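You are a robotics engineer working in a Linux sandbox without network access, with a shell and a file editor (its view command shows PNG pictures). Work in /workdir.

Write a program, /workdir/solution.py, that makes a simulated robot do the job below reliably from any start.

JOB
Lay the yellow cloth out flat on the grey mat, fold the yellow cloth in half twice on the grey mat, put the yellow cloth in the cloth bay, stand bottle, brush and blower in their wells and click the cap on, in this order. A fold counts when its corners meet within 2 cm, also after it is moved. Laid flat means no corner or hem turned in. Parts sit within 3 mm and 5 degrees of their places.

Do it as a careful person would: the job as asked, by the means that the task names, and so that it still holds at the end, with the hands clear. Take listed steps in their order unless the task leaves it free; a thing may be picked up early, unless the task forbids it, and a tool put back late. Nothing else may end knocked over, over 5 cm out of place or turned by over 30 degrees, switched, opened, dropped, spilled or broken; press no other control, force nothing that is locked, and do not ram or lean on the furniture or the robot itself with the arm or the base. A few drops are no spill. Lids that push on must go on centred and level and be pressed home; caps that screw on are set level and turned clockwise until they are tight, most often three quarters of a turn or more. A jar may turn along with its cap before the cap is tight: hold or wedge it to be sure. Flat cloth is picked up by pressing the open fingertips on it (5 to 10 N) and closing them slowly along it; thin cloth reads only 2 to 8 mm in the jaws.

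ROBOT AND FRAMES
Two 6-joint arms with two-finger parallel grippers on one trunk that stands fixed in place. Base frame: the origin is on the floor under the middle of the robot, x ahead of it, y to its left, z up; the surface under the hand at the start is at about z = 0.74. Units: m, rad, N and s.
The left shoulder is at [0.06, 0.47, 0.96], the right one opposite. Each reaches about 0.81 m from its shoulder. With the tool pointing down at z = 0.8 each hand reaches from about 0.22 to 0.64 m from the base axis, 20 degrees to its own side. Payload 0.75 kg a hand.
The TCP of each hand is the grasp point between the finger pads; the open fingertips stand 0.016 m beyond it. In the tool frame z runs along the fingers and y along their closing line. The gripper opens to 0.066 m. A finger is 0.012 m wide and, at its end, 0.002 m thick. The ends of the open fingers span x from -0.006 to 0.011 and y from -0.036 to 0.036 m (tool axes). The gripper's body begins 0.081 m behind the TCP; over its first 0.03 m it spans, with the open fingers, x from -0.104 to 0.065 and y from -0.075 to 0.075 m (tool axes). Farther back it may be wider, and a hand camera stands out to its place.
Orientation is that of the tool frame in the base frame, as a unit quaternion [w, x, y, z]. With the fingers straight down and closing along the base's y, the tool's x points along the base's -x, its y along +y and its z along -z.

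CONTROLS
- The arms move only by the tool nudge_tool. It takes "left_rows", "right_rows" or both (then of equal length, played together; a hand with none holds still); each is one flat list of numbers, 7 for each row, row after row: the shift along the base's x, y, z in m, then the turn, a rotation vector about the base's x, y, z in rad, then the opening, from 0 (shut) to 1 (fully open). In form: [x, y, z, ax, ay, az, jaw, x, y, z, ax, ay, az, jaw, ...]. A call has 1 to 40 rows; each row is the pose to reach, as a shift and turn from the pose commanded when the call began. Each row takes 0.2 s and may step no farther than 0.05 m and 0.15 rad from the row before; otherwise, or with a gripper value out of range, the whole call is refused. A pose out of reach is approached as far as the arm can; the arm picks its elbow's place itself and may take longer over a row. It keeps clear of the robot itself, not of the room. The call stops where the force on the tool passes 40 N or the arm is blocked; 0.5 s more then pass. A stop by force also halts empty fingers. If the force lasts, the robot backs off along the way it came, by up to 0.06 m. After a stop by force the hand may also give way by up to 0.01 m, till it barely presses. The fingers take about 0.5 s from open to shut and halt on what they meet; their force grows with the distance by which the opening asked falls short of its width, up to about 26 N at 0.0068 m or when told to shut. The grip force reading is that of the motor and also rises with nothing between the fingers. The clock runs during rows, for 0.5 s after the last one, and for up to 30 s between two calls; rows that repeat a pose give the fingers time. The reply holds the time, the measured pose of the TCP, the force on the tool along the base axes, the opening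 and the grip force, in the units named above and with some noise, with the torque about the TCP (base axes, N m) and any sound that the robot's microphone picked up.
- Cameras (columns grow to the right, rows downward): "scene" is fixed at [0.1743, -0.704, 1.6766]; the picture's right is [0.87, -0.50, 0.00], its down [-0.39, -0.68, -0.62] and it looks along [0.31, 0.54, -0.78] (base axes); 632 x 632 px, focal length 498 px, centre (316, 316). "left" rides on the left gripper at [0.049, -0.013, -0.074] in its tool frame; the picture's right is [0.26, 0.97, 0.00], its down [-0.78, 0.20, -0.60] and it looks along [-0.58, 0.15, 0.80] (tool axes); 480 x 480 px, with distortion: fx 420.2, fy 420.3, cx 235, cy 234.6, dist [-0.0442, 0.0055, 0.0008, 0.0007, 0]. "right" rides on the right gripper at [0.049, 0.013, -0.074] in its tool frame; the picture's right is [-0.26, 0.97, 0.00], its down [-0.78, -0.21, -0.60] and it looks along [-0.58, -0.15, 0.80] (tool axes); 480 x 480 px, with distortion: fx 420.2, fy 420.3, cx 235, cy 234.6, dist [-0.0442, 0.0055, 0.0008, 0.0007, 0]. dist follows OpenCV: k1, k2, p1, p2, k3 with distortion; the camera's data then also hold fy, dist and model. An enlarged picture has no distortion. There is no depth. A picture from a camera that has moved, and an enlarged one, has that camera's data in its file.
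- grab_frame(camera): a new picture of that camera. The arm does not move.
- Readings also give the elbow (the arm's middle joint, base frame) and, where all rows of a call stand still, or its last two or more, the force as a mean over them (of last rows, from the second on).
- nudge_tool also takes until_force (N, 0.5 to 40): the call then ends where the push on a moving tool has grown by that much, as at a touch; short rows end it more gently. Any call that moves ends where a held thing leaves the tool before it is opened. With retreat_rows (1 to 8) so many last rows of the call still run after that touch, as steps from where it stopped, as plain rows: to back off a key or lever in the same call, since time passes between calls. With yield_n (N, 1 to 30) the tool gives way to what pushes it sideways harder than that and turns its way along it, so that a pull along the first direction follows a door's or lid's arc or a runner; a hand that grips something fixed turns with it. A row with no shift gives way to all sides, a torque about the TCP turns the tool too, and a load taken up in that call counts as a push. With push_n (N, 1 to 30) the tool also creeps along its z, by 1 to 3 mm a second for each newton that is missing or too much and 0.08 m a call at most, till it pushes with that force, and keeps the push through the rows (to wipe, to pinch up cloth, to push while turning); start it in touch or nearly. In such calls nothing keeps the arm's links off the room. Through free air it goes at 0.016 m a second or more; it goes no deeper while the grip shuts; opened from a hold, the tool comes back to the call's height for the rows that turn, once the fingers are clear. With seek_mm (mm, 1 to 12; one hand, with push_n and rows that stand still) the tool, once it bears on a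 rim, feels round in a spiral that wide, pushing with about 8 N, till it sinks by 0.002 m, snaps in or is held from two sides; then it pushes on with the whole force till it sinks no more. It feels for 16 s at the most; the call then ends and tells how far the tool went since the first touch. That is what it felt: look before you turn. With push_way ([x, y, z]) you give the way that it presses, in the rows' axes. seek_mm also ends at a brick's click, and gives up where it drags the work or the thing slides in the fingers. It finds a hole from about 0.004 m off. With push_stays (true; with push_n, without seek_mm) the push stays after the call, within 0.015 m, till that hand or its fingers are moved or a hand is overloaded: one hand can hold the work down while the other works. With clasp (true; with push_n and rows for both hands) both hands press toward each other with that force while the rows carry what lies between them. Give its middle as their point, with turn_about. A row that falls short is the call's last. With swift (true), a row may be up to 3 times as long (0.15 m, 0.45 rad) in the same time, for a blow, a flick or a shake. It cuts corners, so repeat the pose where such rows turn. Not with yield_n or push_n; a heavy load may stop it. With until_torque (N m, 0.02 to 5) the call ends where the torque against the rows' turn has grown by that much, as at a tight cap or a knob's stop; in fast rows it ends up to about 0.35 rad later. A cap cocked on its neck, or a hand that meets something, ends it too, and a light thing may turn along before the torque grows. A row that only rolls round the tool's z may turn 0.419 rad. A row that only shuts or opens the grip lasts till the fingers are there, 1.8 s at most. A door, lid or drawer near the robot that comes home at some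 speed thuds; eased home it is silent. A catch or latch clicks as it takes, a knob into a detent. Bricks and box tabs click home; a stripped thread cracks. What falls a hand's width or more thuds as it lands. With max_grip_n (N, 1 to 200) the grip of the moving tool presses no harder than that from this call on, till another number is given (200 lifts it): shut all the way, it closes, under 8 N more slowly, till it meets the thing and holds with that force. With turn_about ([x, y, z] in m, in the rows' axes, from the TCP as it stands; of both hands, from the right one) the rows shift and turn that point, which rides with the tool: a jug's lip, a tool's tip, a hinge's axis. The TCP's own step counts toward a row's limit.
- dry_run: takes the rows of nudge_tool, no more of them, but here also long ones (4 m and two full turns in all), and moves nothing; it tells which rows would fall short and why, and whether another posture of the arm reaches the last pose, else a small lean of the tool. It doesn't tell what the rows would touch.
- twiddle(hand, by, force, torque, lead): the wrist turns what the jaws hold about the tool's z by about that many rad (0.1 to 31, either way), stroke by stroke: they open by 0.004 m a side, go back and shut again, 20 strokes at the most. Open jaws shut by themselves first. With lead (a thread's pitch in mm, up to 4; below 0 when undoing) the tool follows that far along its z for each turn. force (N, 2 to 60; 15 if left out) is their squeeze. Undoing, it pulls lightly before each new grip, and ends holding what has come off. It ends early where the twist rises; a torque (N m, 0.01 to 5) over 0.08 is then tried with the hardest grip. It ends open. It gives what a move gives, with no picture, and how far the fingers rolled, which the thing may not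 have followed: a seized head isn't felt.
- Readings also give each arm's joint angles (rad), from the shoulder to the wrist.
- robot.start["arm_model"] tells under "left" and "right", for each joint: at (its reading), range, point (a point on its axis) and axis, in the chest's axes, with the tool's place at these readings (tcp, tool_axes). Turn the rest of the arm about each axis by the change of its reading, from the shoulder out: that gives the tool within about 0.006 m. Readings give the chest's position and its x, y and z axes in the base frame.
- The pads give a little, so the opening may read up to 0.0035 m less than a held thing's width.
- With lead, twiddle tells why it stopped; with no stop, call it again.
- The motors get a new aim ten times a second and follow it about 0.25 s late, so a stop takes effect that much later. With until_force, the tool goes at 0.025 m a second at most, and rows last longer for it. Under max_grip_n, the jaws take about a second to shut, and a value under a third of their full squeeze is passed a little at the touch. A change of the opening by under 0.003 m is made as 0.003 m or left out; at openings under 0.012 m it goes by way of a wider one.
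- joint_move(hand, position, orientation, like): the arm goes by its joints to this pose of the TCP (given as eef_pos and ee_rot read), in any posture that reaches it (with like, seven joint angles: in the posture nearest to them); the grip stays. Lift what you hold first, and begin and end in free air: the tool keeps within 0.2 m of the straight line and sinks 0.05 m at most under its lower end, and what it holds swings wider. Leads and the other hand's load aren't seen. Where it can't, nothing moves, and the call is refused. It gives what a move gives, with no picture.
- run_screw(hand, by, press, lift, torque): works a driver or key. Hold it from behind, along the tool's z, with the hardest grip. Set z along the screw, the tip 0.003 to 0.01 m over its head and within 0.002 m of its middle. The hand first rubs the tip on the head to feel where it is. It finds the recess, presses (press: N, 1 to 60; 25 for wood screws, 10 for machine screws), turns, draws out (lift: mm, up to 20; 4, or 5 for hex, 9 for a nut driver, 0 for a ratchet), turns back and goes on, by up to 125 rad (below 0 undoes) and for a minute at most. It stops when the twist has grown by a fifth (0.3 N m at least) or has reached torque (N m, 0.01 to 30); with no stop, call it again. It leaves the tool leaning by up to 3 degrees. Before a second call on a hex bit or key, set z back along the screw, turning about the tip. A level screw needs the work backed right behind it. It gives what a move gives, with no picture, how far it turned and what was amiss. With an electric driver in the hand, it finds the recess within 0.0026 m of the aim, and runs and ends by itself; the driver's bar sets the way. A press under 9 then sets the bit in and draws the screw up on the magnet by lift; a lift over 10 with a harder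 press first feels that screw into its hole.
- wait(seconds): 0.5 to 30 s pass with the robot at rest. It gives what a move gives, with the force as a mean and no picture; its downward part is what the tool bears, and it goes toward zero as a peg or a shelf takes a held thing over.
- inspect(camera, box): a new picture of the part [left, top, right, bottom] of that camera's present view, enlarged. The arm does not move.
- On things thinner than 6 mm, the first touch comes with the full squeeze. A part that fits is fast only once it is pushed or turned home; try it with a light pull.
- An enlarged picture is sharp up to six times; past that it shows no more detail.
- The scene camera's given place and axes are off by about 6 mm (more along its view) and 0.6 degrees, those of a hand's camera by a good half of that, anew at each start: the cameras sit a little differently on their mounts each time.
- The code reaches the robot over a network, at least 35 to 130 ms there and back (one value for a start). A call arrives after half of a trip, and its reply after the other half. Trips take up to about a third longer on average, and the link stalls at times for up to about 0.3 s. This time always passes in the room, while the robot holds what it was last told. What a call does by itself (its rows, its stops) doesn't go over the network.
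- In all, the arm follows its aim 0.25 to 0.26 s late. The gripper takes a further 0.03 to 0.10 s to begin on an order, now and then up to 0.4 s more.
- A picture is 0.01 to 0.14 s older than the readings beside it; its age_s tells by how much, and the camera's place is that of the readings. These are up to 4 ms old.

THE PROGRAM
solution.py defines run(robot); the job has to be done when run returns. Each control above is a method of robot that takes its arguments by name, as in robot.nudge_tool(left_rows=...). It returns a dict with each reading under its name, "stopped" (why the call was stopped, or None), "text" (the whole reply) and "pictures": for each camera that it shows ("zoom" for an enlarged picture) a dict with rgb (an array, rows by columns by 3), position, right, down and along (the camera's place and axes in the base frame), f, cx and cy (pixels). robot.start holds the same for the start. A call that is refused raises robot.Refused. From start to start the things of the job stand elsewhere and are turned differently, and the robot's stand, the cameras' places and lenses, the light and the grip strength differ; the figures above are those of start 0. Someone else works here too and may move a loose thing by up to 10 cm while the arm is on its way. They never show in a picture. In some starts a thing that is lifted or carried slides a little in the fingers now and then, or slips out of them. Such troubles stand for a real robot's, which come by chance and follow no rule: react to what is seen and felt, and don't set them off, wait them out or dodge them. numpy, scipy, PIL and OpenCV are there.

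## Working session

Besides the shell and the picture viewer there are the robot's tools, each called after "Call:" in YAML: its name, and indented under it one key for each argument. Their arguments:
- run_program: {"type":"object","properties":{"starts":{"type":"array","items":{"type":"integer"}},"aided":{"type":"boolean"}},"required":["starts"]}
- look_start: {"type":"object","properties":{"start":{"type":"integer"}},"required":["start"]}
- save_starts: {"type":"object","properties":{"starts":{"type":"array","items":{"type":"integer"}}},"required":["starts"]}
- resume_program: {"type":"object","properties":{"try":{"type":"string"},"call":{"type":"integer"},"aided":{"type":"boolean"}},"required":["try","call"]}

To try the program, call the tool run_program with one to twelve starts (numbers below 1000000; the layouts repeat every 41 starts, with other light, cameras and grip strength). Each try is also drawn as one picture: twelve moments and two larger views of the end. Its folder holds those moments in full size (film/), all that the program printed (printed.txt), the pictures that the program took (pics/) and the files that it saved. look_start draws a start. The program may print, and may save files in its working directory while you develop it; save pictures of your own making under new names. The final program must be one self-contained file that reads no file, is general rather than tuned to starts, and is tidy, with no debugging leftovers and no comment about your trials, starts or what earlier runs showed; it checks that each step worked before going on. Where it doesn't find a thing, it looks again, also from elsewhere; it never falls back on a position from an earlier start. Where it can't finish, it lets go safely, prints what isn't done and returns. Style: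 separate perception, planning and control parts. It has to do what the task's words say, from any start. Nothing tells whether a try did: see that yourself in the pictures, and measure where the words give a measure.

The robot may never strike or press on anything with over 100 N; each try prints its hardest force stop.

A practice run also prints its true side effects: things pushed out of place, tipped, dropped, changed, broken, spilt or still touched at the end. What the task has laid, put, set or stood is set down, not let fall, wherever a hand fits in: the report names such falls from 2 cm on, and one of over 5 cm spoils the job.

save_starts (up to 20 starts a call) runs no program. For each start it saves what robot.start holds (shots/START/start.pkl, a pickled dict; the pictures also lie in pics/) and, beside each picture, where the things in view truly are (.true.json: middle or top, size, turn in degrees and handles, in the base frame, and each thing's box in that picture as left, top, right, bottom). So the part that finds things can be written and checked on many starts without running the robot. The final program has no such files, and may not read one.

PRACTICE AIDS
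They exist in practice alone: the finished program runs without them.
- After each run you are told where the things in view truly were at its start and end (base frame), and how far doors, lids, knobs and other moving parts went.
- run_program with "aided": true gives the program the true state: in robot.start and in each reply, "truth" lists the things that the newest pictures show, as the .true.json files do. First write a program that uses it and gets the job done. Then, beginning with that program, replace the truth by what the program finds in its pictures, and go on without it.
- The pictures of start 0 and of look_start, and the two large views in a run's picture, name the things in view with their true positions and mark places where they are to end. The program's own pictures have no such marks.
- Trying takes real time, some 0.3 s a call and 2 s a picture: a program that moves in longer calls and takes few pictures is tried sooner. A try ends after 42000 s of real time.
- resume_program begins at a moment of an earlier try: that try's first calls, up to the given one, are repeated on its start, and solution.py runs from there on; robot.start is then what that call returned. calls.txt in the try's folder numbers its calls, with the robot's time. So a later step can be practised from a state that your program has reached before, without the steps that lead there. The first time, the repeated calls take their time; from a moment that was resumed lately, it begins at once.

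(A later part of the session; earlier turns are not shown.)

```bash
cd /workdir; ls; ls queue; wc -l src/*.py; cat queue/all.py; ls runs | tail -12
```

```text
dev
pics
queue
runs
shots
solution.py
src
src_048
src_049
src_051
src_052
src_053
src_062
start0
all.py
    57 src/a_head.py
   180 src/b_kin.py
   458 src/c_calib.py
   222 src/d_cloth.py
   353 src/e_parts.py
   155 src/k_plan.py
   417 src/l_plan_cloth.py
   111 src/l_plan_parts.py
   231 src/m_control.py
   540 src/n_cloth.py
   273 src/o_parts.py
    52 src/p_survey.py
    95 src/q_job.py
  3144 total
h='right'; arm=rig.arm(h)
if rig.joints['left'][2]<.45: print(rig.joints['left']); rig.bend('left'); print(rig.joints['left'],rig.reply['text'][:300])
P=Pose([.6,-.47,.9],tool_turn(0.))
rig.follow({h:joint_path(rig.joints[h],arm.joints(P))},hold=1)
rig.wait(1.)
q0=rig.joints[h].copy(); last=forward(h,q0)
for k in [1,2,3,4,5,6,5,4,3,2,1,0,-1,-2,-1,0,1,2,3,4]:
    p=forward(h,q0+k*np.array([2,4,-4,3,3,3])*1e-3); rig.send({h:[(p.p-last.p,rot_log(p.r@last.r.T),1.)]}); last=p
rig.wait(1.)
for _ in range(2):
    rig.glide({h:[P.shifted(.014*UP)]},.08)
    rig.glide({h:[P.shifted(.007*UP)]},.04)
    rig.settle({h:P.shifted(.004*UP)},.0006,3)
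    rig.glide({h:[P.shifted(-.009*UP)]},.02)
    rig.wait(.5)
rig.glide({h:[P.shifted(.03*UP)]},.08)
for k in range(8): rig.glide({h:[P.shifted((.025-.005*k)*UP)]},.04)
062_start85
062_start88
062_start91
062_start92
064_start102
064_start108
064_start111
064_start119
064_start40
064_start82
064_start83
064_start84
```

```bash
cd /workdir; cat src/m_control.py
```

```text
# ======================================================================================================
# Control: moving the arms and taking pictures
# ======================================================================================================
class Rig:
    """The robot. It follows paths of joint readings, with each joint's aim led by its sag and friction."""
    ROW_TIME, ROW_SHIFT, ROW_TURN, CALL_ROWS = 0.2, 0.048, 0.145, 40

    def __init__(self, robot):
        self.robot = robot
        self.calibration = self.room = None
        self.slack = {hand: np.zeros(6) for hand in HANDS}  # where each aim lies within its joint's friction, -1 to 1
        self.load = {hand: None for hand in HANDS}
        self.sounds = []
        self.read(robot.start)
        self.jaw = {hand: float(np.clip(self.opening[hand] / JAW_SPAN, 0, 1)) for hand in HANDS}

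    def read(self, reply):
        self.reply, self.clock = reply, reply["clock"]
        self.listen(reply)
        self.joints = {hand: np.array(reply[hand + "_joint angles"])[[0, 1, 3, 4, 5, 6]]
                       * [SIDE[hand], 1, 1, SIDE[hand], 1, SIDE[hand]] for hand in HANDS}
        self.opening = {hand: reply[hand + "_opening"] for hand in HANDS}
        self.force = {hand: np.array(reply.get(hand + "_mean force", reply[hand + "_wrist_force"])) for hand in HANDS}

    def listen(self, reply):
        if reply.get("heard"):
            self.sounds.append(str(reply["heard"]))

    def arm(self, hand):
        return self.calibration.arm[hand] if self.calibration else ArmModel(hand, np.zeros(18))

    def tool(self, hand):
        return self.arm(hand).tool(self.joints[hand])

    def tip(self, hand):
        return self.tool(hand)(TIP)

    def view(self, camera, picture):
        view = View(camera, picture, self.joints, self.opening)
        if self.calibration:
            view.pose = self.calibration.camera_pose(view)
        return view

    def look(self, camera, box=None):
        if box is None:
            reply = self.robot.grab_frame(camera=camera)
        else:
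            reply = self.robot.inspect(camera=camera, box=[int(round(edge)) for edge in box])
        self.listen(reply)
        return self.view(camera, next(iter(reply["pictures"].values())))

    def magnify(self, view, point):
        """An enlarged picture of a point that the camera's last picture shows."""
        middle = np.clip(view.project(point), 40, view.size - 41)
        return self.look(view.camera, [*(middle - 40), *(middle + 40)])

    def wait(self, seconds):
        self.read(self.robot.wait(seconds=seconds))

    def bend(self, hand):
        """Take an arm out of its fully stretched posture, in which the tool cannot be steered."""
        q = self.joints[hand] + [0, -0.5, 0.7, 0, -0.2, 0]
        pose, angles = forward(hand, q), q * [SIDE[hand], 1, 1, SIDE[hand], 1, SIDE[hand]]
        self.read(self.robot.joint_move(hand=hand, position=pose.p.tolist(), like=np.insert(angles, 2, 0).tolist(),
                                        orientation=np.roll(Rotation.from_matrix(pose.r).as_quat(), 1).tolist()))

    def aim(self, hand, q):
        sag, friction = servo_lead(hand, q)
        return q + sag + 0.9 * friction * self.slack[hand]

    def timed(self, paths, speed):
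        """The paths at one point a row, eased in and out."""
        costs = []
        for hand, path in paths.items():
            poses = [forward(hand, q) for q in path]
            gaps = np.array([a.gap(b) for a, b in zip(poses, poses[1:])])
            costs += [gaps[:, 0] / speed, gaps[:, 1] / min(0.65, 8 * speed), np.abs(np.diff(path, axis=0)).max(1) / 0.9]
        clock = np.r_[0, np.cumsum(np.max(costs, 0) / self.ROW_TIME + 1e-6)]
        ramp = 2.5 if speed > 0.06 else 1.0
        for count in range(1, 2000):
            pace = np.minimum(1, np.minimum(np.arange(count) + 1, count - np.arange(count)) / ramp)
            if pace.sum() >= clock[-1]:
                break
        places = np.interp(np.cumsum(pace) / pace.sum() * clock[-1], clock, np.arange(len(clock)))
        return {hand: resample(path, places) for hand, path in paths.items()}

    def play(self, tracks, jaws=None, **options):
        """Send the hands through joint readings, one a row. `jaws`: an opening for each row, by hand."""
        count = len(next(iter(tracks.values())))
        aims = {}
        for hand, track in tracks.items():
            last = self.joints[hand]
            aims[hand] = [np.r_[self.aim(hand, last), self.jaw[hand]]]
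            for q, jaw in zip(track, (jaws or {}).get(hand, [self.jaw[hand]] * count)):
                self.slack[hand] = np.clip(self.slack[hand] + (q - last) / 0.0012, -1, 1)
                aims[hand].append(np.r_[self.aim(hand, q), jaw])
                last = q
        places = [0.0]
        for k in range(count):
            gaps = np.array([forward(hand, rows[k]).gap(forward(hand, rows[k + 1])) for hand, rows in aims.items()])
            pieces = int((gaps / [self.ROW_SHIFT, self.ROW_TURN]).max()) + 1
            places += list(k + np.arange(1, pieces + 1) / pieces)
        aims = {hand: resample(rows, places) for hand, rows in aims.items()}
        for first in range(0, len(places) - 1, self.CALL_ROWS):
            rows = {}
            for hand, part in aims.items():
                origin = forward(hand, part[first])
                rows[hand] = [(pose.p - origin.p, rot_log(pose.r @ origin.r.T), row[6])
                              for row in part[first + 1:first + 1 + self.CALL_ROWS] for pose in [forward(hand, row)]]
            if self.send(rows, **options):
                break
        return self.reply["stopped"]

    def send(self, rows, **options):
        """One call with rows of (shift, turn, opening) by hand. Gives why it was stopped, or None."""
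        flat = {hand + "_rows": [float(v) for shift, turn, jaw in part for v in (*shift, *turn, np.clip(jaw, 0, 1))]
                for hand, part in rows.items()}
        self.read(self.robot.nudge_tool(**flat, **options))
        for hand, part in rows.items():
            self.jaw[hand] = float(part[-1][2])
        return self.reply["stopped"]

    def follow(self, paths, speed=0.2, hold=0, jaws=None, **options):
        """Follow paths together; `jaws` are openings taken up on the way."""
        tracks = {hand: np.vstack([track] + [track[-1]] * hold) for hand, track in self.timed(stretch_paths(paths), speed).items()}
        rows = {hand: [jaw] * len(tracks[hand]) for hand, jaw in (jaws or {}).items()}
        return self.play(tracks, rows, **options)

    def glide(self, poses, speed=0.15, **options):
        """Move along straight lines. `poses`: for each hand a list of the same length."""
        last, counts = {hand: self.tool(hand) for hand in poses}, []
        for stage in zip(*poses.values()):
            counts.append(max(steps_between(last[hand], pose) for hand, pose in zip(poses, stage)))
            last = dict(zip(poses, stage))
        paths = {hand: straight_path(self.arm(hand), self.joints[hand], way, counts) for hand, way in poses.items()}
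        if any(path is None for path in paths.values()):
            raise Failed("a pose is out of reach")
        return self.follow(paths, speed, **options)

    def shift(self, shifts, speed, jaws=None):
        """Shift each hand by the first of its shifts that it can reach; failing that, as far as the arm gets."""
        poses = {hand: next(([pose] for by in options for pose in [self.tool(hand).shifted(by)]
                             if straight_path(self.arm(hand), self.joints[hand], [pose]) is not None), None)
                 for hand, options in shifts.items()}
        try:
            if None not in poses.values():
                return self.glide(poses, speed, jaws=jaws)
        except Failed:
            pass
        return self.send({hand: [(t * options[0], LEVEL, (jaws or self.jaw)[hand]) for t in np.linspace(0.2, 1, 5)]
                          for hand, options in shifts.items()})

    def withdraw(self, hands, by=0.055):
        """Draw the hands back along their fingers, and towards their shoulders if reach demands it."""
        self.shift({hand: [by * (share * unit(at_height(SHOULDER[hand] - tool.p, 0)) - tool.r[:, 2]) for share in np.arange(0, 1.6, 0.2)]
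                    for hand in hands for tool in [self.tool(hand)]}, 0.08)

    def route(self, goals):
        """Stages of paths to the goals: both hands at once if they pass each other, else one after the other."""
        choices = [tee(free_paths(self.room, hand, self.joints[hand], goal, self.opening[hand], self.load[hand]), 1)[0]
                   for hand, goal in goals.items()]
        least = min(0.02, self.room.arms_apart(self.joints) - 0.003, self.room.arms_apart({**self.joints, **goals}) - 0.003)
        for count in (1, None):
            for paths in product(*(islice(copy(choice), count) for choice in choices)):
                paths = dict(zip(goals, paths))
                for groups in ([list(goals)], [[hand] for hand in goals], [[hand] for hand in reversed(goals)]):
                    joints, stages, gap = dict(self.joints), [], np.inf
                    for group in groups:
                        stages.append(stretch_paths({hand: paths[hand] for hand in group}))
                        for step in zip(*stages[-1].values()):
                            joints.update(zip(group, step))
                            gap = min(gap, self.room.arms_apart(joints))
                    if gap >= least:
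                        return stages
        return None

    def travel(self, goals, speed=0.22, jaws=None, **options):
        """Go to joint readings by a free way, if need be by way of the resting poses."""
        if not goals:
            return
        stages = self.route(goals)
        for hand in goals:
            detour = None if stages else self.route({hand: resting_joints(self.room, hand)})
            if detour:
                self.follow(detour[0], speed)
                stages = self.route(goals)
        if not stages:
            raise Failed("the arms have no free way")
        for stage in stages:
            if self.follow(stage, speed, jaws={hand: jaw for hand, jaw in (jaws or {}).items() if hand in stage}, **options):
                raise Failed("an arm was stopped on its way: " + self.reply["stopped"])

    def settle(self, poses, within=0.001, tries=4):
        """Correct the hands' poses in free air until they are there."""
        for _ in range(tries):
            goals = {hand: self.arm(hand).joints(pose, self.joints[hand]) for hand, pose in poses.items()
                     if np.dot(self.tool(hand).gap(pose), [1, 0.06]) > within}
            goals = {hand: np.array([q, q]) for hand, q in goals.items() if q is not None}
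            if not goals:
                break
            self.play(goals)

    def grip(self, jaws, rows=1, **options):
        """Bring the jaws to these openings, evenly over so many rows, with the arms still."""
        return self.send({hand: [(np.zeros(3), np.zeros(3), value) for value in np.linspace(self.jaw[hand], jaw, rows + 1)[1:]]
                          for hand, jaw in jaws.items()}, **options)

    def sight(self, targets, distance, **how):
        """Pictures of a target from each named hand."""
        goals = {}
        for hand, target in targets.items():
            others = {**self.joints, **goals} if goals or len(targets) == 1 else None
            goal = plan_view(self.room, hand, target, distance, others, load=self.load[hand], **how)
            if goal is not None:
                goals[hand] = goal
        return self.look_from(goals)

    def look_from(self, goals):
        """Take the hands to these joint readings, and a picture from each."""
        self.travel(goals, hold=1, jaws={hand: 1.0 for hand in goals if self.load[hand] is None})
        return [self.learn(hand) for hand in goals]

    def learn(self, hand):
        """A picture from a hand. As long as the case is untouched, it also improves the calibration."""
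        view = self.look(hand)
        if self.room.pushed_case is None:
            self.calibration.add(view)
        return view

    def rest(self, *hands):
        self.travel({hand: resting_joints(self.room, hand) for hand in hands})
```

```bash
cd /workdir; cat src/o_parts.py
```

```text
# ======================================================================================================
# Control: the parts
# ======================================================================================================
class PartWork:
    """Finds the parts, moves them out of the cloth's way, and seats them; all with the right hand."""
    SQUEEZE = {"bottle": 16, "brush": 14, "blower": 7, "cap": 14}
    # Where a missing part is looked for: x and y in the case's frame, and the swing of the view.
    SEARCH = [(-0.13, -0.12, -0.9), (-0.13, 0.1, 0.9), (-0.14, 0.0, 0.0), (0.05, 0.0, 0.0), (0.0, 0.25, 0.3), (0.0, -0.22, -0.3),
              (0.2, 0.0, 0.0), (-0.1, 0.4, 0.5)]

    def __init__(self, rig, views):
        self.rig, self.room, self.calibration = rig, rig.room, rig.calibration
        self.held = None  # the pose of the part in the hand, in the tool's frame
        self.seated = []
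        self.heard_before = 0  # how many sounds had been heard before a part was last taken
        self.overview = [Sight(view, self.calibration) for view in views if view.camera == "right"][:4]
        for name in ("blower", "bottle", "brush", "cap"):
            part = locate_part(name, self.overview, self.room)
            if part is not None:
                self.room.parts[name] = part
                for sight in self.overview:
                    sight.hide(part)

    # ------------------------------------------------------------------------------------------ looking
    def sights(self, views, name):
        return [Sight(view, self.calibration, [part for part in self.room.parts.values() if part.name != name]) for view in views]

    def look_at(self, name, target, distance, **how):
        return self.sights(self.rig.sight({"right": target}, distance, **how), name)

    def search(self, name):
        """Look for a part where it last was, then all round the case."""
        last = self.room.parts.get(name)
        looks = [(self.calibration.case([x, y, TABLE]), swing) for x, y, swing in self.SEARCH]
        for target, swing in ([] if last is None else [(at_height(last.middle, TABLE), 0.0)]) + looks:
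            sights = self.look_at(name, target, 0.34, swing=swing, tilt=-0.2)
            part = locate_part(name, sights, self.room) if sights else None
            if part is not None:
                self.room.parts[name] = part
                return part
        self.room.parts.pop(name, None)
        raise Failed(f"the {name} is not to be seen")

    def examine(self, name):
        """The part as a close look shows it; the cap's open end is told from its darkness."""
        part = self.room.parts.get(name) or self.search(name)
        for _ in range(3):
            swings = [0.0]
            if name == "cap" and part.lying:
                swings = [wrap(bearing(way * part.axis) - bearing(part.middle - SHOULDER["right"])) for way in (1, -1)]
            sights = [sight for swing in swings for sight in
                      self.look_at(name, part.middle, 0.2, swing=np.clip(swing, -2.5, 2.5), tilt=0.15 if len(swings) > 1 else -0.2)]
            seen = locate_part(name, sights, self.room, part) if sights else part
            if seen is not None and (norm(seen.middle - part.middle) < 0.03 or name != "cap"):
                self.room.parts[name] = right_way_round(sights, seen, self.room.case) if name == "cap" else seen
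                return self.room.parts[name]
            part = self.room.parts[name] = seen or self.search(name)
        raise Failed(f"the {name} does not stay in its place")

    # ------------------------------------------------------------------------------------------- moving
    def go_over(self, pose, **options):
        self.rig.travel({"right": self.rig.arm("right").joints(pose)}, hold=1, **options)

    def holds(self, part):
        give = 0.014 if part.name == "blower" else 0.004
        return 2 * part.radii[1] - give < self.rig.opening["right"] < 2 * part.radii[1] + 0.003

    def pick(self, grip):
        """Look once more from over the part, take it and lift it."""
        rig, name = self.rig, grip.part.name
        self.go_over(grip.backed(grip.pose), jaws={"right": grip.opening / JAW_SPAN})
        part = follow_part(self.sights([rig.learn("right")], name), grip.part)
        if part is None:
            raise Failed(f"the {name} is no longer there")
        self.room.parts[name], grip = part, grip.on(part)
        rig.settle({"right": grip.backed(grip.pose)}, 0.003, 1)
        near = grip.pose.shifted(-0.004 * grip.pose.r[:, 2])
        stopped = rig.glide({"right": [near]}, 0.07)
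        if stopped or rig.tool("right").gap(near)[0] > 0.007:
            rig.glide({"right": [grip.backed(grip.pose)]}, 0.07)
            raise Failed(f"something is in the way of the fingers at the {name}")
        rig.settle({"right": grip.pose}, 0.001, 2)
        rig.grip({"right": 0.0}, 1, max_grip_n=self.SQUEEZE[name])
        tool = rig.tool("right")
        held = tool.inv() @ part.pose
        planned = grip.pose.inv() @ part.pose
        self.held = Pose([held.p[0], 0.0, held.p[2]], planned.r)
        if not self.holds(part):
            self.let_go(grip)
            raise Failed(f"the grip missed the {name}")
        del self.room.parts[name]
        self.look_in_hand(part, False)
        rig.load["right"] = np.column_stack([self.held(part.hull()), np.zeros(len(part.hull()))])
        rig.glide({"right": [tool.shifted((BAY_FLOOR + CARRY - part.bottom) * UP)]}, 0.08)

    def look_in_hand(self, part, lifted=True):
        """Measure how the part sits in the fingers and, over the wells, where the case is."""
        if not self.holds(part):
            raise Failed(f"the {part.name} has slipped out")
        tool = self.rig.tool("right")
        part, (sight,) = Part(part.name, tool @ self.held), self.sights([self.rig.look("right")], part.name)
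        if self.room.pushed_case and norm(self.room.case.inv()(part.middle)[:2] - [0.128, 0]) < 0.08:
            sight.hide(part)
            self.room.pushed_case = follow_case(sight, self.room.case) or self.room.case
        self.held = tool.inv() @ held_part(sight, part, tool, lifted).pose

    def let_go(self, grip):
        rig = self.rig
        self.room.parts[grip.part.name] = Part(grip.part.name, rig.tool("right") @ self.held)
        self.held = rig.load["right"] = None
        rig.grip({"right": grip.opening / JAW_SPAN}, 2, max_grip_n=200)
        rig.withdraw(["right"], grip.reach)

    def move(self, part, places):
        """Take a part to the first of the places that the arm can; a seat is felt into."""
        rig = self.rig
        plan = plan_move(self.room, rig.joints, part, places)
        if plan is None:
            return None
        grip, place, pose = plan
        self.pick(grip)
        try:
            self.go_over(aligned(pose, self.held, place).shifted(CARRY * UP), speed=0.15)
            self.look_in_hand(part)
            rig.glide({"right": [aligned(pose, self.held, place).shifted(LIFT * UP)]}, 0.08)
            self.look_in_hand(part)
            self.lower(place, pose)
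        except Failed:
            self.set_aside(grip)
            raise
        self.let_go(grip)
        return place

    def lower(self, place, pose):
        rig = self.rig
        if place.bottom > BOARD_TOP + 0.002:
            return self.sink(place.name, pose)
        pose = aligned(pose, self.held, place)
        rig.glide({"right": [pose.shifted(0.006 * UP)]}, 0.06)
        rig.settle({"right": pose.shifted(0.004 * UP)}, 0.002, 1)
        rig.glide({"right": [pose.shifted(-0.002 * UP)]}, 0.025)

    def sink(self, name, pose):
        """Lower the held part into its well, or the cap over the nozzle; where it lands on the rim, look and try again."""
        rig, rim = self.rig, RIM_HEIGHTS[name]
        for x, y in 0.0015 * np.array([(0, 0), (0, 0), (1, 0), (-1, 0), (0, 1), (0, -1)]):
            seat = seat_of(self.room, name)
            pose = aligned(pose, self.held, seat).shifted([x, y, 0])
            rig.glide({"right": [pose.shifted((rim + 0.007) * UP)]}, 0.04)
            rig.settle({"right": pose.shifted((rim + 0.004) * UP)}, 0.0006, 3)
            rig.glide({"right": [pose.shifted((rim - 0.009) * UP)]}, 0.02)
            if rig.tool("right").p[2] < pose.p[2] + rim - 0.005:
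                rig.glide({"right": [pose.shifted(-0.002 * UP)]}, 0.03)
                self.look_in_hand(seat)
                if (rig.tool("right") @ self.held).p[2] < seat.pose.p[2] + 0.009:
                    return
            rig.glide({"right": [aligned(pose, self.held, seat).shifted(LIFT * UP)]}, 0.04)
            self.look_in_hand(seat)
        raise Failed(f"the {name} does not go in")

    def set_aside(self, grip):
        """After a failure: set what is still in the fingers down at a bare place, and let go."""
        rig, part = self.rig, grip.part
        if rig.opening["right"] > 0.003:
            tool = rig.tool("right")
            now = Part(part.name, tool @ self.held)
            rig.glide({"right": [tool.shifted(max(0.002, BAY_FLOOR + CARRY - now.bottom) * UP)]}, 0.06)
            yaws = (None,) if abs(now.axis[2]) > 0.7 else (bearing(now.axis),)
            poses = [aligned(tool, self.held, place) for place in parking_places(self.room, part, self.overview, yaws)]
            pose = next((pose for pose in poses if grip.cost(self.room, pose, rig.joints) is not None), grip.pose)
            self.go_over(pose.shifted(CARRY * UP), speed=0.15)
            rig.glide({"right": [pose.shifted(-0.002 * UP)]}, 0.05)
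            self.let_go(grip)
        else:
            self.held = rig.load["right"] = None
            rig.grip({"right": 1.0}, 1, max_grip_n=200)

    # --------------------------------------------------------------------------------------------- steps
    def park(self, part):
        """Stand a part at a bare place; if no grip allows that, lay it down so that one will."""
        yaws = tuple(bearing(self.calibration.case.r[:, 0]) + np.array([0.5, -0.5, 0.25, -0.25, 0.0]) * np.pi)
        if not (self.move(part, parking_places(self.room, part, self.overview)[:8])
                or self.move(part, parking_places(self.room, part, self.overview, yaws)[:20])):
            raise Failed(f"the {part.name} is out of reach")

    def clear_the_way(self):
        for name in PROFILES:
            for _ in range(5):
                try:
                    if not in_the_way(self.room, self.room.parts.get(name) or self.search(name)):
                        break
                    part = self.examine(name)
                    if in_the_way(self.room, part):
                        self.park(part)
                except Failed as trouble:
                    print("clearing the way:", trouble)

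    def press_cap(self, turn, push):
        """Press on the cap with the shut fingertips. Gives whether it was heard to snap home."""
        rig, top = self.rig, seat_of(self.room, "cap").pose([0, 0, PROFILES["cap"][-1][0]])
        pose = Pose(top - turn @ TIP, turn)
        if rig.tool("right").gap(pose)[0] > 0.05:
            self.go_over(pose.shifted(0.04 * UP), jaws={"right": 0.0})
        else:
            rig.glide({"right": [pose.shifted(0.03 * UP)]}, 0.08)
        rig.glide({"right": [pose.shifted(0.02 * UP)]}, 0.04, jaws={"right": 0.0}, hold=2)
        rig.settle({"right": pose.shifted(0.012 * UP)}, 0.001, 3)
        rig.glide({"right": [pose.shifted(0.001 * UP)]}, 0.02)
        if rig.tool("right").p[2] > pose.p[2] + 0.0055:  # it sits cocked, and a light touch may right it
            push = 6
        rig.grip({"right": 0.0}, 12, push_n=push, push_way=[0, 0, -1])
        rig.send({"right": [(height * UP, LEVEL, 0.0) for height in np.linspace(0.012, 0.03 + push / 1000, 5)]})
        return any("snap" in sound for sound in rig.sounds[self.heard_before:])

    def click_cap(self):
        """Press the cap until it snaps. Gives whether it is then seen on the bottle."""
        turn = self.rig.tool("right").r
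        for push in (25, 30, 30, 30):
            snapped = self.press_cap(turn, push)
            if not self.sits("cap", 0.004 if snapped else 0.012):
                return False
            if snapped:
                return True
        print("the cap was not heard to click")
        return self.sits("cap")

    def sits(self, name, within=0.004):
        """Whether a look shows the part home in its seat."""
        seat = seat_of(self.room, name)
        sights = self.look_at(name, seat.middle, 0.2, tilt=0.25)
        case = sights and follow_case(sights[0], self.room.case, 0.008)
        if case:
            self.room.pushed_case = case
        else:
            self.find_case()
        seat = seat_of(self.room, name)
        seen = fit_edges(sights, seat, SEATED_PLAY) if sights and match(sights, seat) > 0.3 else None
        return seen is not None and norm(seen.middle - seat.middle) < within

    def find_case(self):
        """Measure where the case is now; the parts in its wells go with it."""
        room = self.room
        last = room.pushed_case = room.case
        for distance, y, swing in ((0.3, 0.0, 0.0), (0.4, 0.0, -0.4), (0.4, 0.12, 0.0), (0.4, -0.12, 0.0)):
            for sight in self.look_at(None, last([0.128, y, CASE_TOP]), distance, tilt=0.0, swing=swing):
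                case = locate_case(sight, last) or follow_case(sight, last, 0.01)
                if case:
                    room.pushed_case = case
                    room.parts.update({name: seat_of(room, name) for name in self.seated})
                    return
        raise Failed("the case is not to be seen")

    def seat(self, name):
        """Bring a part to its seat, by way of standing it up if need be."""
        troubled = False
        for _ in range(8):
            try:
                if troubled:
                    self.find_case()
                part = self.examine(name)
                if not part.upright:
                    self.park(part)
                    continue
                self.heard_before = len(self.rig.sounds)
                if not self.move(part, [seat_of(self.room, name)]):
                    raise Failed(f"the {name} is out of reach")
                if self.click_cap() if name == "cap" else self.sits(name):
                    self.seated.append(name)
                    return
            except Failed as trouble:
                print(f"seating the {name}:", trouble)
                troubled = True
        raise Failed(f"the {name} is not in its place")
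```

```bash
cd /workdir; cat src/b_kin.py; cat src/q_job.py src/p_survey.py
```

```text
# ======================================================================================================
# Geometry and kinematics
# ======================================================================================================
SHOULDER = {"left": np.array([0.06, 0.47, 0.96]), "right": np.array([0.06, -0.47, 0.96])}
SIDE = {"left": -1.0, "right": 1.0}
UPPER_ARM = np.array([0.0595, 0.0, 0.3])
FOREARM = 0.3
WRIST_TO_TCP = 0.1997
JOINT_LOW = np.array([-2.9, -1.7, 0.33, -2.9, -1.75, -2.93])
JOINT_HIGH = np.array([2.9, 1.17, 2.95, 2.9, 2.13, 2.93])


def unit(v):
    v = np.asarray(v, float)
    return v / np.maximum(np.linalg.norm(v, axis=-1, keepdims=True), 1e-12)


def norm(v):
    return np.linalg.norm(v, axis=-1)


def at_height(xy, z):
    xy = np.asarray(xy, float)[..., :2]
    return np.concatenate([xy, np.broadcast_to(z, xy.shape[:-1])[..., None]], -1)


def bearing(v):
    return np.arctan2(v[1], v[0])


def heading(angle):
    return np.array([np.cos(angle), np.sin(angle), 0.0])


def wrap(angle, period=2 * np.pi):
    return (angle + period / 2) % period - period / 2


def box_distance(points, box, top):
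    x0, x1, y0, y1 = box
    beyond = np.column_stack([np.maximum(x0 - points[:, 0], points[:, 0] - x1),
                              np.maximum(y0 - points[:, 1], points[:, 1] - y1), points[:, 2] - top])
    return norm(np.maximum(beyond, 0)) + np.minimum(beyond.max(1), 0)


def rot_y(a):
    c, s = np.cos(a), np.sin(a)
    return np.array([[c, 0, s], [0, 1.0, 0], [-s, 0, c]])


def rot_z(a):
    c, s = np.cos(a), np.sin(a)
    return np.array([[c, -s, 0], [s, c, 0], [0, 0, 1.0]])


def rot_exp(v):
    return cv2.Rodrigues(np.asarray(v, float))[0]


def rot_log(r):
    return Rotation.from_matrix(r).as_rotvec()


class Pose:
    """A place p and a turn r (columns: the frame's axes)."""

    def __init__(self, p, r):
        self.p, self.r = np.asarray(p, float), np.asarray(r, float)

    def __matmul__(self, other):
        return Pose(self.p + self.r @ other.p, self.r @ other.r)

    def __call__(self, points):
        return np.asarray(points) @ self.r.T + self.p

    def inv(self):
        return Pose(-self.p @ self.r, self.r.T)

    def shifted(self, by):
        return Pose(self.p + by, self.r)

    def towards(self, other, t):
        return Pose(self.p + t * (other.p - self.p), rot_exp(t * rot_log(other.r @ self.r.T)) @ self.r)

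    def gap(self, other):
        """Distance and angle to another pose."""
        cosine = (np.trace(other.r @ self.r.T) - 1) / 2
        return norm(other.p - self.p), np.arccos(np.clip(cosine, -1, 1))


def camera_mount(hand):
    side = SIDE[hand]
    axes = np.array([[-0.256 * side, 0.9667, 0.0], [-0.7756, -0.2055 * side, -0.5968],
                     [-0.577, -0.1527 * side, 0.8024]]).T
    return Pose([0.0487, 0.0129 * side, -0.0737], Rotation.from_matrix(axes).as_matrix())


CAMERA_MOUNT = {hand: camera_mount(hand) for hand in HANDS}


def tool_turn(facing, tilt=0.0, roll=0.0):
    """Fingers down and closing across the bearing `facing`, then tilted that way and rolled."""
    return rot_z(facing) @ rot_y(np.pi - tilt) @ rot_z(-roll)


def arm_frames(hand, q):
    """Joint axes, a point on each axis, and the tool's pose for the six joint angles q."""
    shoulder = SHOULDER[hand]
    waist = rot_z(q[0])
    upper = waist @ rot_y(q[1])
    elbow = shoulder + upper @ UPPER_ARM
    fore = upper @ rot_y(q[2])
    wrist = elbow + FOREARM * fore[:, 2]
    rolled = fore @ rot_z(q[3])
    tool = rolled @ rot_y(q[4]) @ rot_z(q[5])
    axes = np.array([UP, waist[:, 1], waist[:, 1], fore[:, 2], rolled[:, 1], tool[:, 2]])
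    points = np.array([shoulder, shoulder, elbow, wrist, wrist, wrist])
    return axes, points, Pose(wrist + WRIST_TO_TCP * tool[:, 2], tool)


def forward(hand, q):
    return arm_frames(hand, q)[2]


def inverse(hand, pose, like=None):
    """The elbow-up joint angles for a tool pose, or None: those nearest to `like`, else those with the wrist bent down."""
    wrist = pose.p - WRIST_TO_TCP * pose.r[:, 2] - SHOULDER[hand]
    upper, crank = norm(UPPER_ARM), np.arctan2(UPPER_ARM[0], UPPER_ARM[2])
    cosine = (wrist @ wrist - upper ** 2 - FOREARM ** 2) / (2 * upper * FOREARM)
    if abs(cosine) > 1:
        return None
    bend = np.arccos(cosine)
    lean = np.arctan2(np.hypot(*wrist[:2]), wrist[2]) - np.arctan2(FOREARM * np.sin(bend), upper + FOREARM * cosine)
    arm = [bearing(wrist), lean - crank, bend + crank]
    m = (rot_z(arm[0]) @ rot_y(lean + bend)).T @ pose.r
    options = [np.array(arm + [np.arctan2(s * m[1, 2], s * m[0, 2]), s * np.arccos(np.clip(m[2, 2], -1, 1)),
                               np.arctan2(s * m[2, 1], -s * m[2, 0])]) for s in (1, -1)]
    return options[0] if like is None else min(options, key=lambda q: np.abs(q - like).sum())


def within_limits(q):
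    return q is not None and bool(np.all(q >= JOINT_LOW) and np.all(q <= JOINT_HIGH))


def servo_lead(hand, q):
    """How far each joint's aim must lead it: the sag under gravity, and the friction's half width."""
    axes, points, tool = arm_frames(hand, q)
    shoulder, elbow, wrist = points[0], points[2], points[3]
    masses = [(0.79, shoulder + 0.68 * (elbow - shoulder), 1), (0.73, elbow + 0.62 * (wrist - elbow), 2),
              (0.82, wrist + 0.096 * tool.r[:, 2], 4)]
    load = np.zeros(6)
    for mass, centre, last in masses:
        levers = (centre - points)[:last + 1]
        load[:last + 1] += 9.81 * mass * (axes[:last + 1, 1] * levers[:, 0] - axes[:last + 1, 0] * levers[:, 1])
    sag = -1e-3 * np.array([0, 3.1, 1.5, 10.0, 5.0, 0]) * load
    friction = 1e-3 * (np.array([2.5, 7.0, 7.0, 4.5, 5.0, 4.5]) + np.array([0, 1.6, 0, 0, 0, 0]) * np.abs(load))
    return sag, friction


class ArmModel:
    """One arm with the errors of its readings: base shift and turn, joint zeros, camera shift and turn."""
    PRIOR = np.array([0.005] * 3 + [0.008] * 3 + [0.04, 0.015, 0.015, 0.08, 0.03, 0.05] + [0.0035] * 3 + [0.004] * 3)

    def __init__(self, hand, errors):
        self.hand = hand
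        turn = rot_exp(errors[3:6])
        self.base = Pose(SHOULDER[hand] + errors[:3] - turn @ SHOULDER[hand], turn)
        self.zeros = errors[6:12]
        self.mount = Pose(CAMERA_MOUNT[hand].p + errors[12:15], CAMERA_MOUNT[hand].r @ rot_exp(errors[15:18]))

    def tool(self, q):
        return self.base @ forward(self.hand, q + self.zeros)

    def true_tool(self, q, read):
        return self.tool(q) @ forward(self.hand, q).inv() @ read

    def joints(self, pose, like=None):
        """The joint readings at which the tool truly has this pose, or None if it is out of reach."""
        q = inverse(self.hand, self.base.inv() @ pose, like)
        return q - self.zeros if q is not None and within_limits(q - self.zeros) else None
# ======================================================================================================
# The job
# ======================================================================================================
class Job:
    """The steps in their order. Each begins with a look at what the one before has left."""
    CLOTH_TIME = 1500  # s; after that the cloth is given up
    REFOLD_TIME = 1000  # s; after that a doubtful fold is let stand

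    def __init__(self, robot):
        self.rig = Rig(robot)
        self.cloth = self.parts = None
        self.stage = 0  # of the cloth: 0 not folded, 1 folded once, 2 folded twice, 3 brought to the bay
        self.doubts = []
        self.undone = ["lay the cloth flat, fold it twice and put it in the bay"] + [
            f"stand the {name} in its well" for name in WELLS] + ["click the cap on"]

    def check_fold(self, outline, deep, what):
        """Fails unless the cloth has the outline of an even fold; late in the job, a fair one will do."""
        excess = Sheet(outline).excess(deep, STRIP_WIDTH)
        if excess > (0.018 if self.rig.clock < self.REFOLD_TIME else 0.06):
            self.stage = 0
            raise Failed(f"{what} is uneven")
        self.doubts += [f"{what} may be uneven"] * bool(excess > 0.018)

    def advance_cloth(self):
        """The cloth's next step. Gives whether it is seen folded in the bay."""
        cloth, room = self.cloth, self.rig.room
        if self.stage == 0:
            self.doubts = []
            cloth.fold_first(cloth.spread(self.CLOTH_TIME))
        elif self.stage == 1:
            outline = cloth.outline(distance=0.38)
            self.check_fold(outline, CLOTH_SIDE - 0.003, "the first fold")
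            cloth.fold_second(outline)
        elif self.stage == 2:
            self.parts.find_case()
            outline = cloth.outline(distance=0.3)
            self.check_fold(outline, STRIP_WIDTH + 0.002, "the second fold")
            cloth.stow(outline)
        else:
            self.parts.find_case()
            outline = cloth.outline(["right"], 0.3, BAY_FLOOR + 0.004)
            reach = np.abs(room.case.inv()(outline.points[outline.known])[:, :2]).max()
            if reach < BAY_HALF + 0.006 and Sheet(outline).excess(STRIP_WIDTH + 0.002, STRIP_WIDTH) < 0.03:
                return True
            self.stage = 0
            cloth.take_back(outline)
            raise Failed("it did not lie well in the bay")
        self.stage += 1
        return False

    def pack_cloth(self):
        """A step that fails is tried again; cloth that is not as that step needs it is spread anew."""
        failures = 0
        while True:
            try:
                if self.advance_cloth():
                    break
                failures = 0
            except Failed as trouble:
                print("the cloth:", trouble)
                self.cloth.put_down()
                failures += 1
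                if self.rig.clock > self.CLOTH_TIME or failures > 8:
                    raise
                self.stage = self.stage if failures < 4 else 0
        self.rig.room.bay_filled = True

    def do(self):
        self.parts = PartWork(self.rig, survey(self.rig))
        self.cloth = ClothWork(self.rig)
        self.parts.clear_the_way()
        self.pack_cloth()
        self.undone.pop(0)
        for name in PROFILES:
            self.parts.seat(name)
            self.undone.pop(0)

    def stand_clear(self):
        """Set down what is still held, and take the hands away."""
        for step in ([self.cloth.put_down, lambda: self.rig.rest(*HANDS)] if self.cloth else []):
            try:
                step()
            except (Failed, self.rig.robot.Refused) as trouble:
                print("standing clear:", trouble)


def run(robot):
    job = Job(robot)
    try:
        job.do()
    except (Failed, robot.Refused) as trouble:
        print("Stopped:", trouble)
    job.stand_clear()
    print("; ".join(["Not done: " + ", ".join(job.undone) if job.undone else "Done"] + job.doubts))
# ======================================================================================================
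# Control: the first look round
# ======================================================================================================
# Looks as (x, y of the target, distance, swing, tilt, roll): the right hand's in the case's frame, the left's in the mat's.
SURVEY = [{"right": (-0.13, 0.0, 0.42, 0.0, -0.35, 0.0), "left": (0.0, 0.12, 0.42, 0.0, -0.3, 0.0)},
          {"right": (-0.12, -0.13, 0.38, -0.8, -0.15, 0.0)},
          {"right": (-0.12, 0.13, 0.38, 0.7, -0.15, 0.0), "left": (0.0, 0.1, 0.33, 0.5, 0.2, -0.5)},
          {"right": (0.05, 0.0, 0.3, -0.7, 0.0, -0.3), "left": (-0.05, 0.1, 0.3, -0.5, 0.1, 0.6)},
          {"right": (0.0, 0.3, 0.3, 0.3, 0.2, -0.6), "left": (0.0, 0.2, 0.4, -0.2, -0.2, -0.3)}]


def survey(rig):
    """Find the mat, the case and the leaflet, and calibrate both arms. Gives the pictures taken."""
    views = [rig.view(camera, picture) for camera, picture in rig.robot.start["pictures"].items()]
    arms = {hand: rig.arm(hand) for hand in HANDS}
    places = find_fixtures(views, arms)
    for hand in HANDS:
        if rig.joints[hand][2] < 0.45:
            rig.bend(hand)
    for facing in (0.0, 0.6, -0.6):
        if places is None:
            rig.follow({hand: joint_path(rig.joints[hand], arms[hand].joints(Pose([0.36, -0.3 * SIDE[hand], 1.1], tool_turn(facing))))
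                        for hand in HANDS}, hold=1)
            views += [rig.look(camera) for camera in ("scene",) + HANDS]
            places = find_fixtures(views, arms)
    if places is None:
        raise Failed("the mat and the case are not to be seen")
    calibration = rig.calibration = Calibration(*places)
    room = rig.room = Room(calibration)
    for view in sorted(views, key=lambda view: view.camera != "scene"):
        if view.camera in HANDS:
            calibration.add_fingers(view)
        calibration.add(view)
    frames = {"right": "case", "left": "mat"}
    for looks in SURVEY:
        goals = {}
        for hand, (x, y, distance, *how) in looks.items():
            target = calibration.fixtures[frames[hand]]([x, y, TABLE])
            goal = plan_view(room, hand, target, distance, {**rig.joints, **goals} if goals else None, *how)
            goals.update({} if goal is None else {hand: goal})
        views += rig.look_from(goals)
    leaflet = find_leaflet(views, calibration)
    if leaflet is not None:
        room.leaflet, room.leaflet_half = leaflet, LEAFLET_HALF + 0.02
    for x, roll in ((0.33, 0.0), (0.5, 2.7)):  # the postures of the second fold
        holds = {hand: Hold([x, -0.07 - 0.13 * SIDE[hand], 0.93], -SIDE[hand] * roll, 0.75 * SIDE[hand] * LEFTWARD) for hand in HANDS}
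        goals = {hand: room.admits(hand, hold.pose, JAW_SPAN, 0.03) for hand, hold in holds.items()}
        views += rig.look_from({hand: goal for hand, goal in goals.items() if goal is not None})
    for view in views:
        view.pose = calibration.camera_pose(view)
    calibration.grey = mat_grey(views, calibration)
    return views
```

```bash
cd /workdir; python - <<'E'
import pickle,numpy as np
c=pickle.load(open('runs/064_start84/calls.pkl','rb'))
print(len(c))
for i,x in enumerate(c):
    r=x['r']
    print(i,x['n'],{k:(len(v) if isinstance(v,list) else v) for k,v in x['k'].items()}, r.get('clock'), r.get('right_eef_pos'), r.get('right_wrist_force'), r.get('right_mean force'))
print(c[-1]['r'].keys())
E
```

```text
47Traceback (most recent call last):
  File "<stdin>", line 6, in <module>
KeyError: 'n'
```

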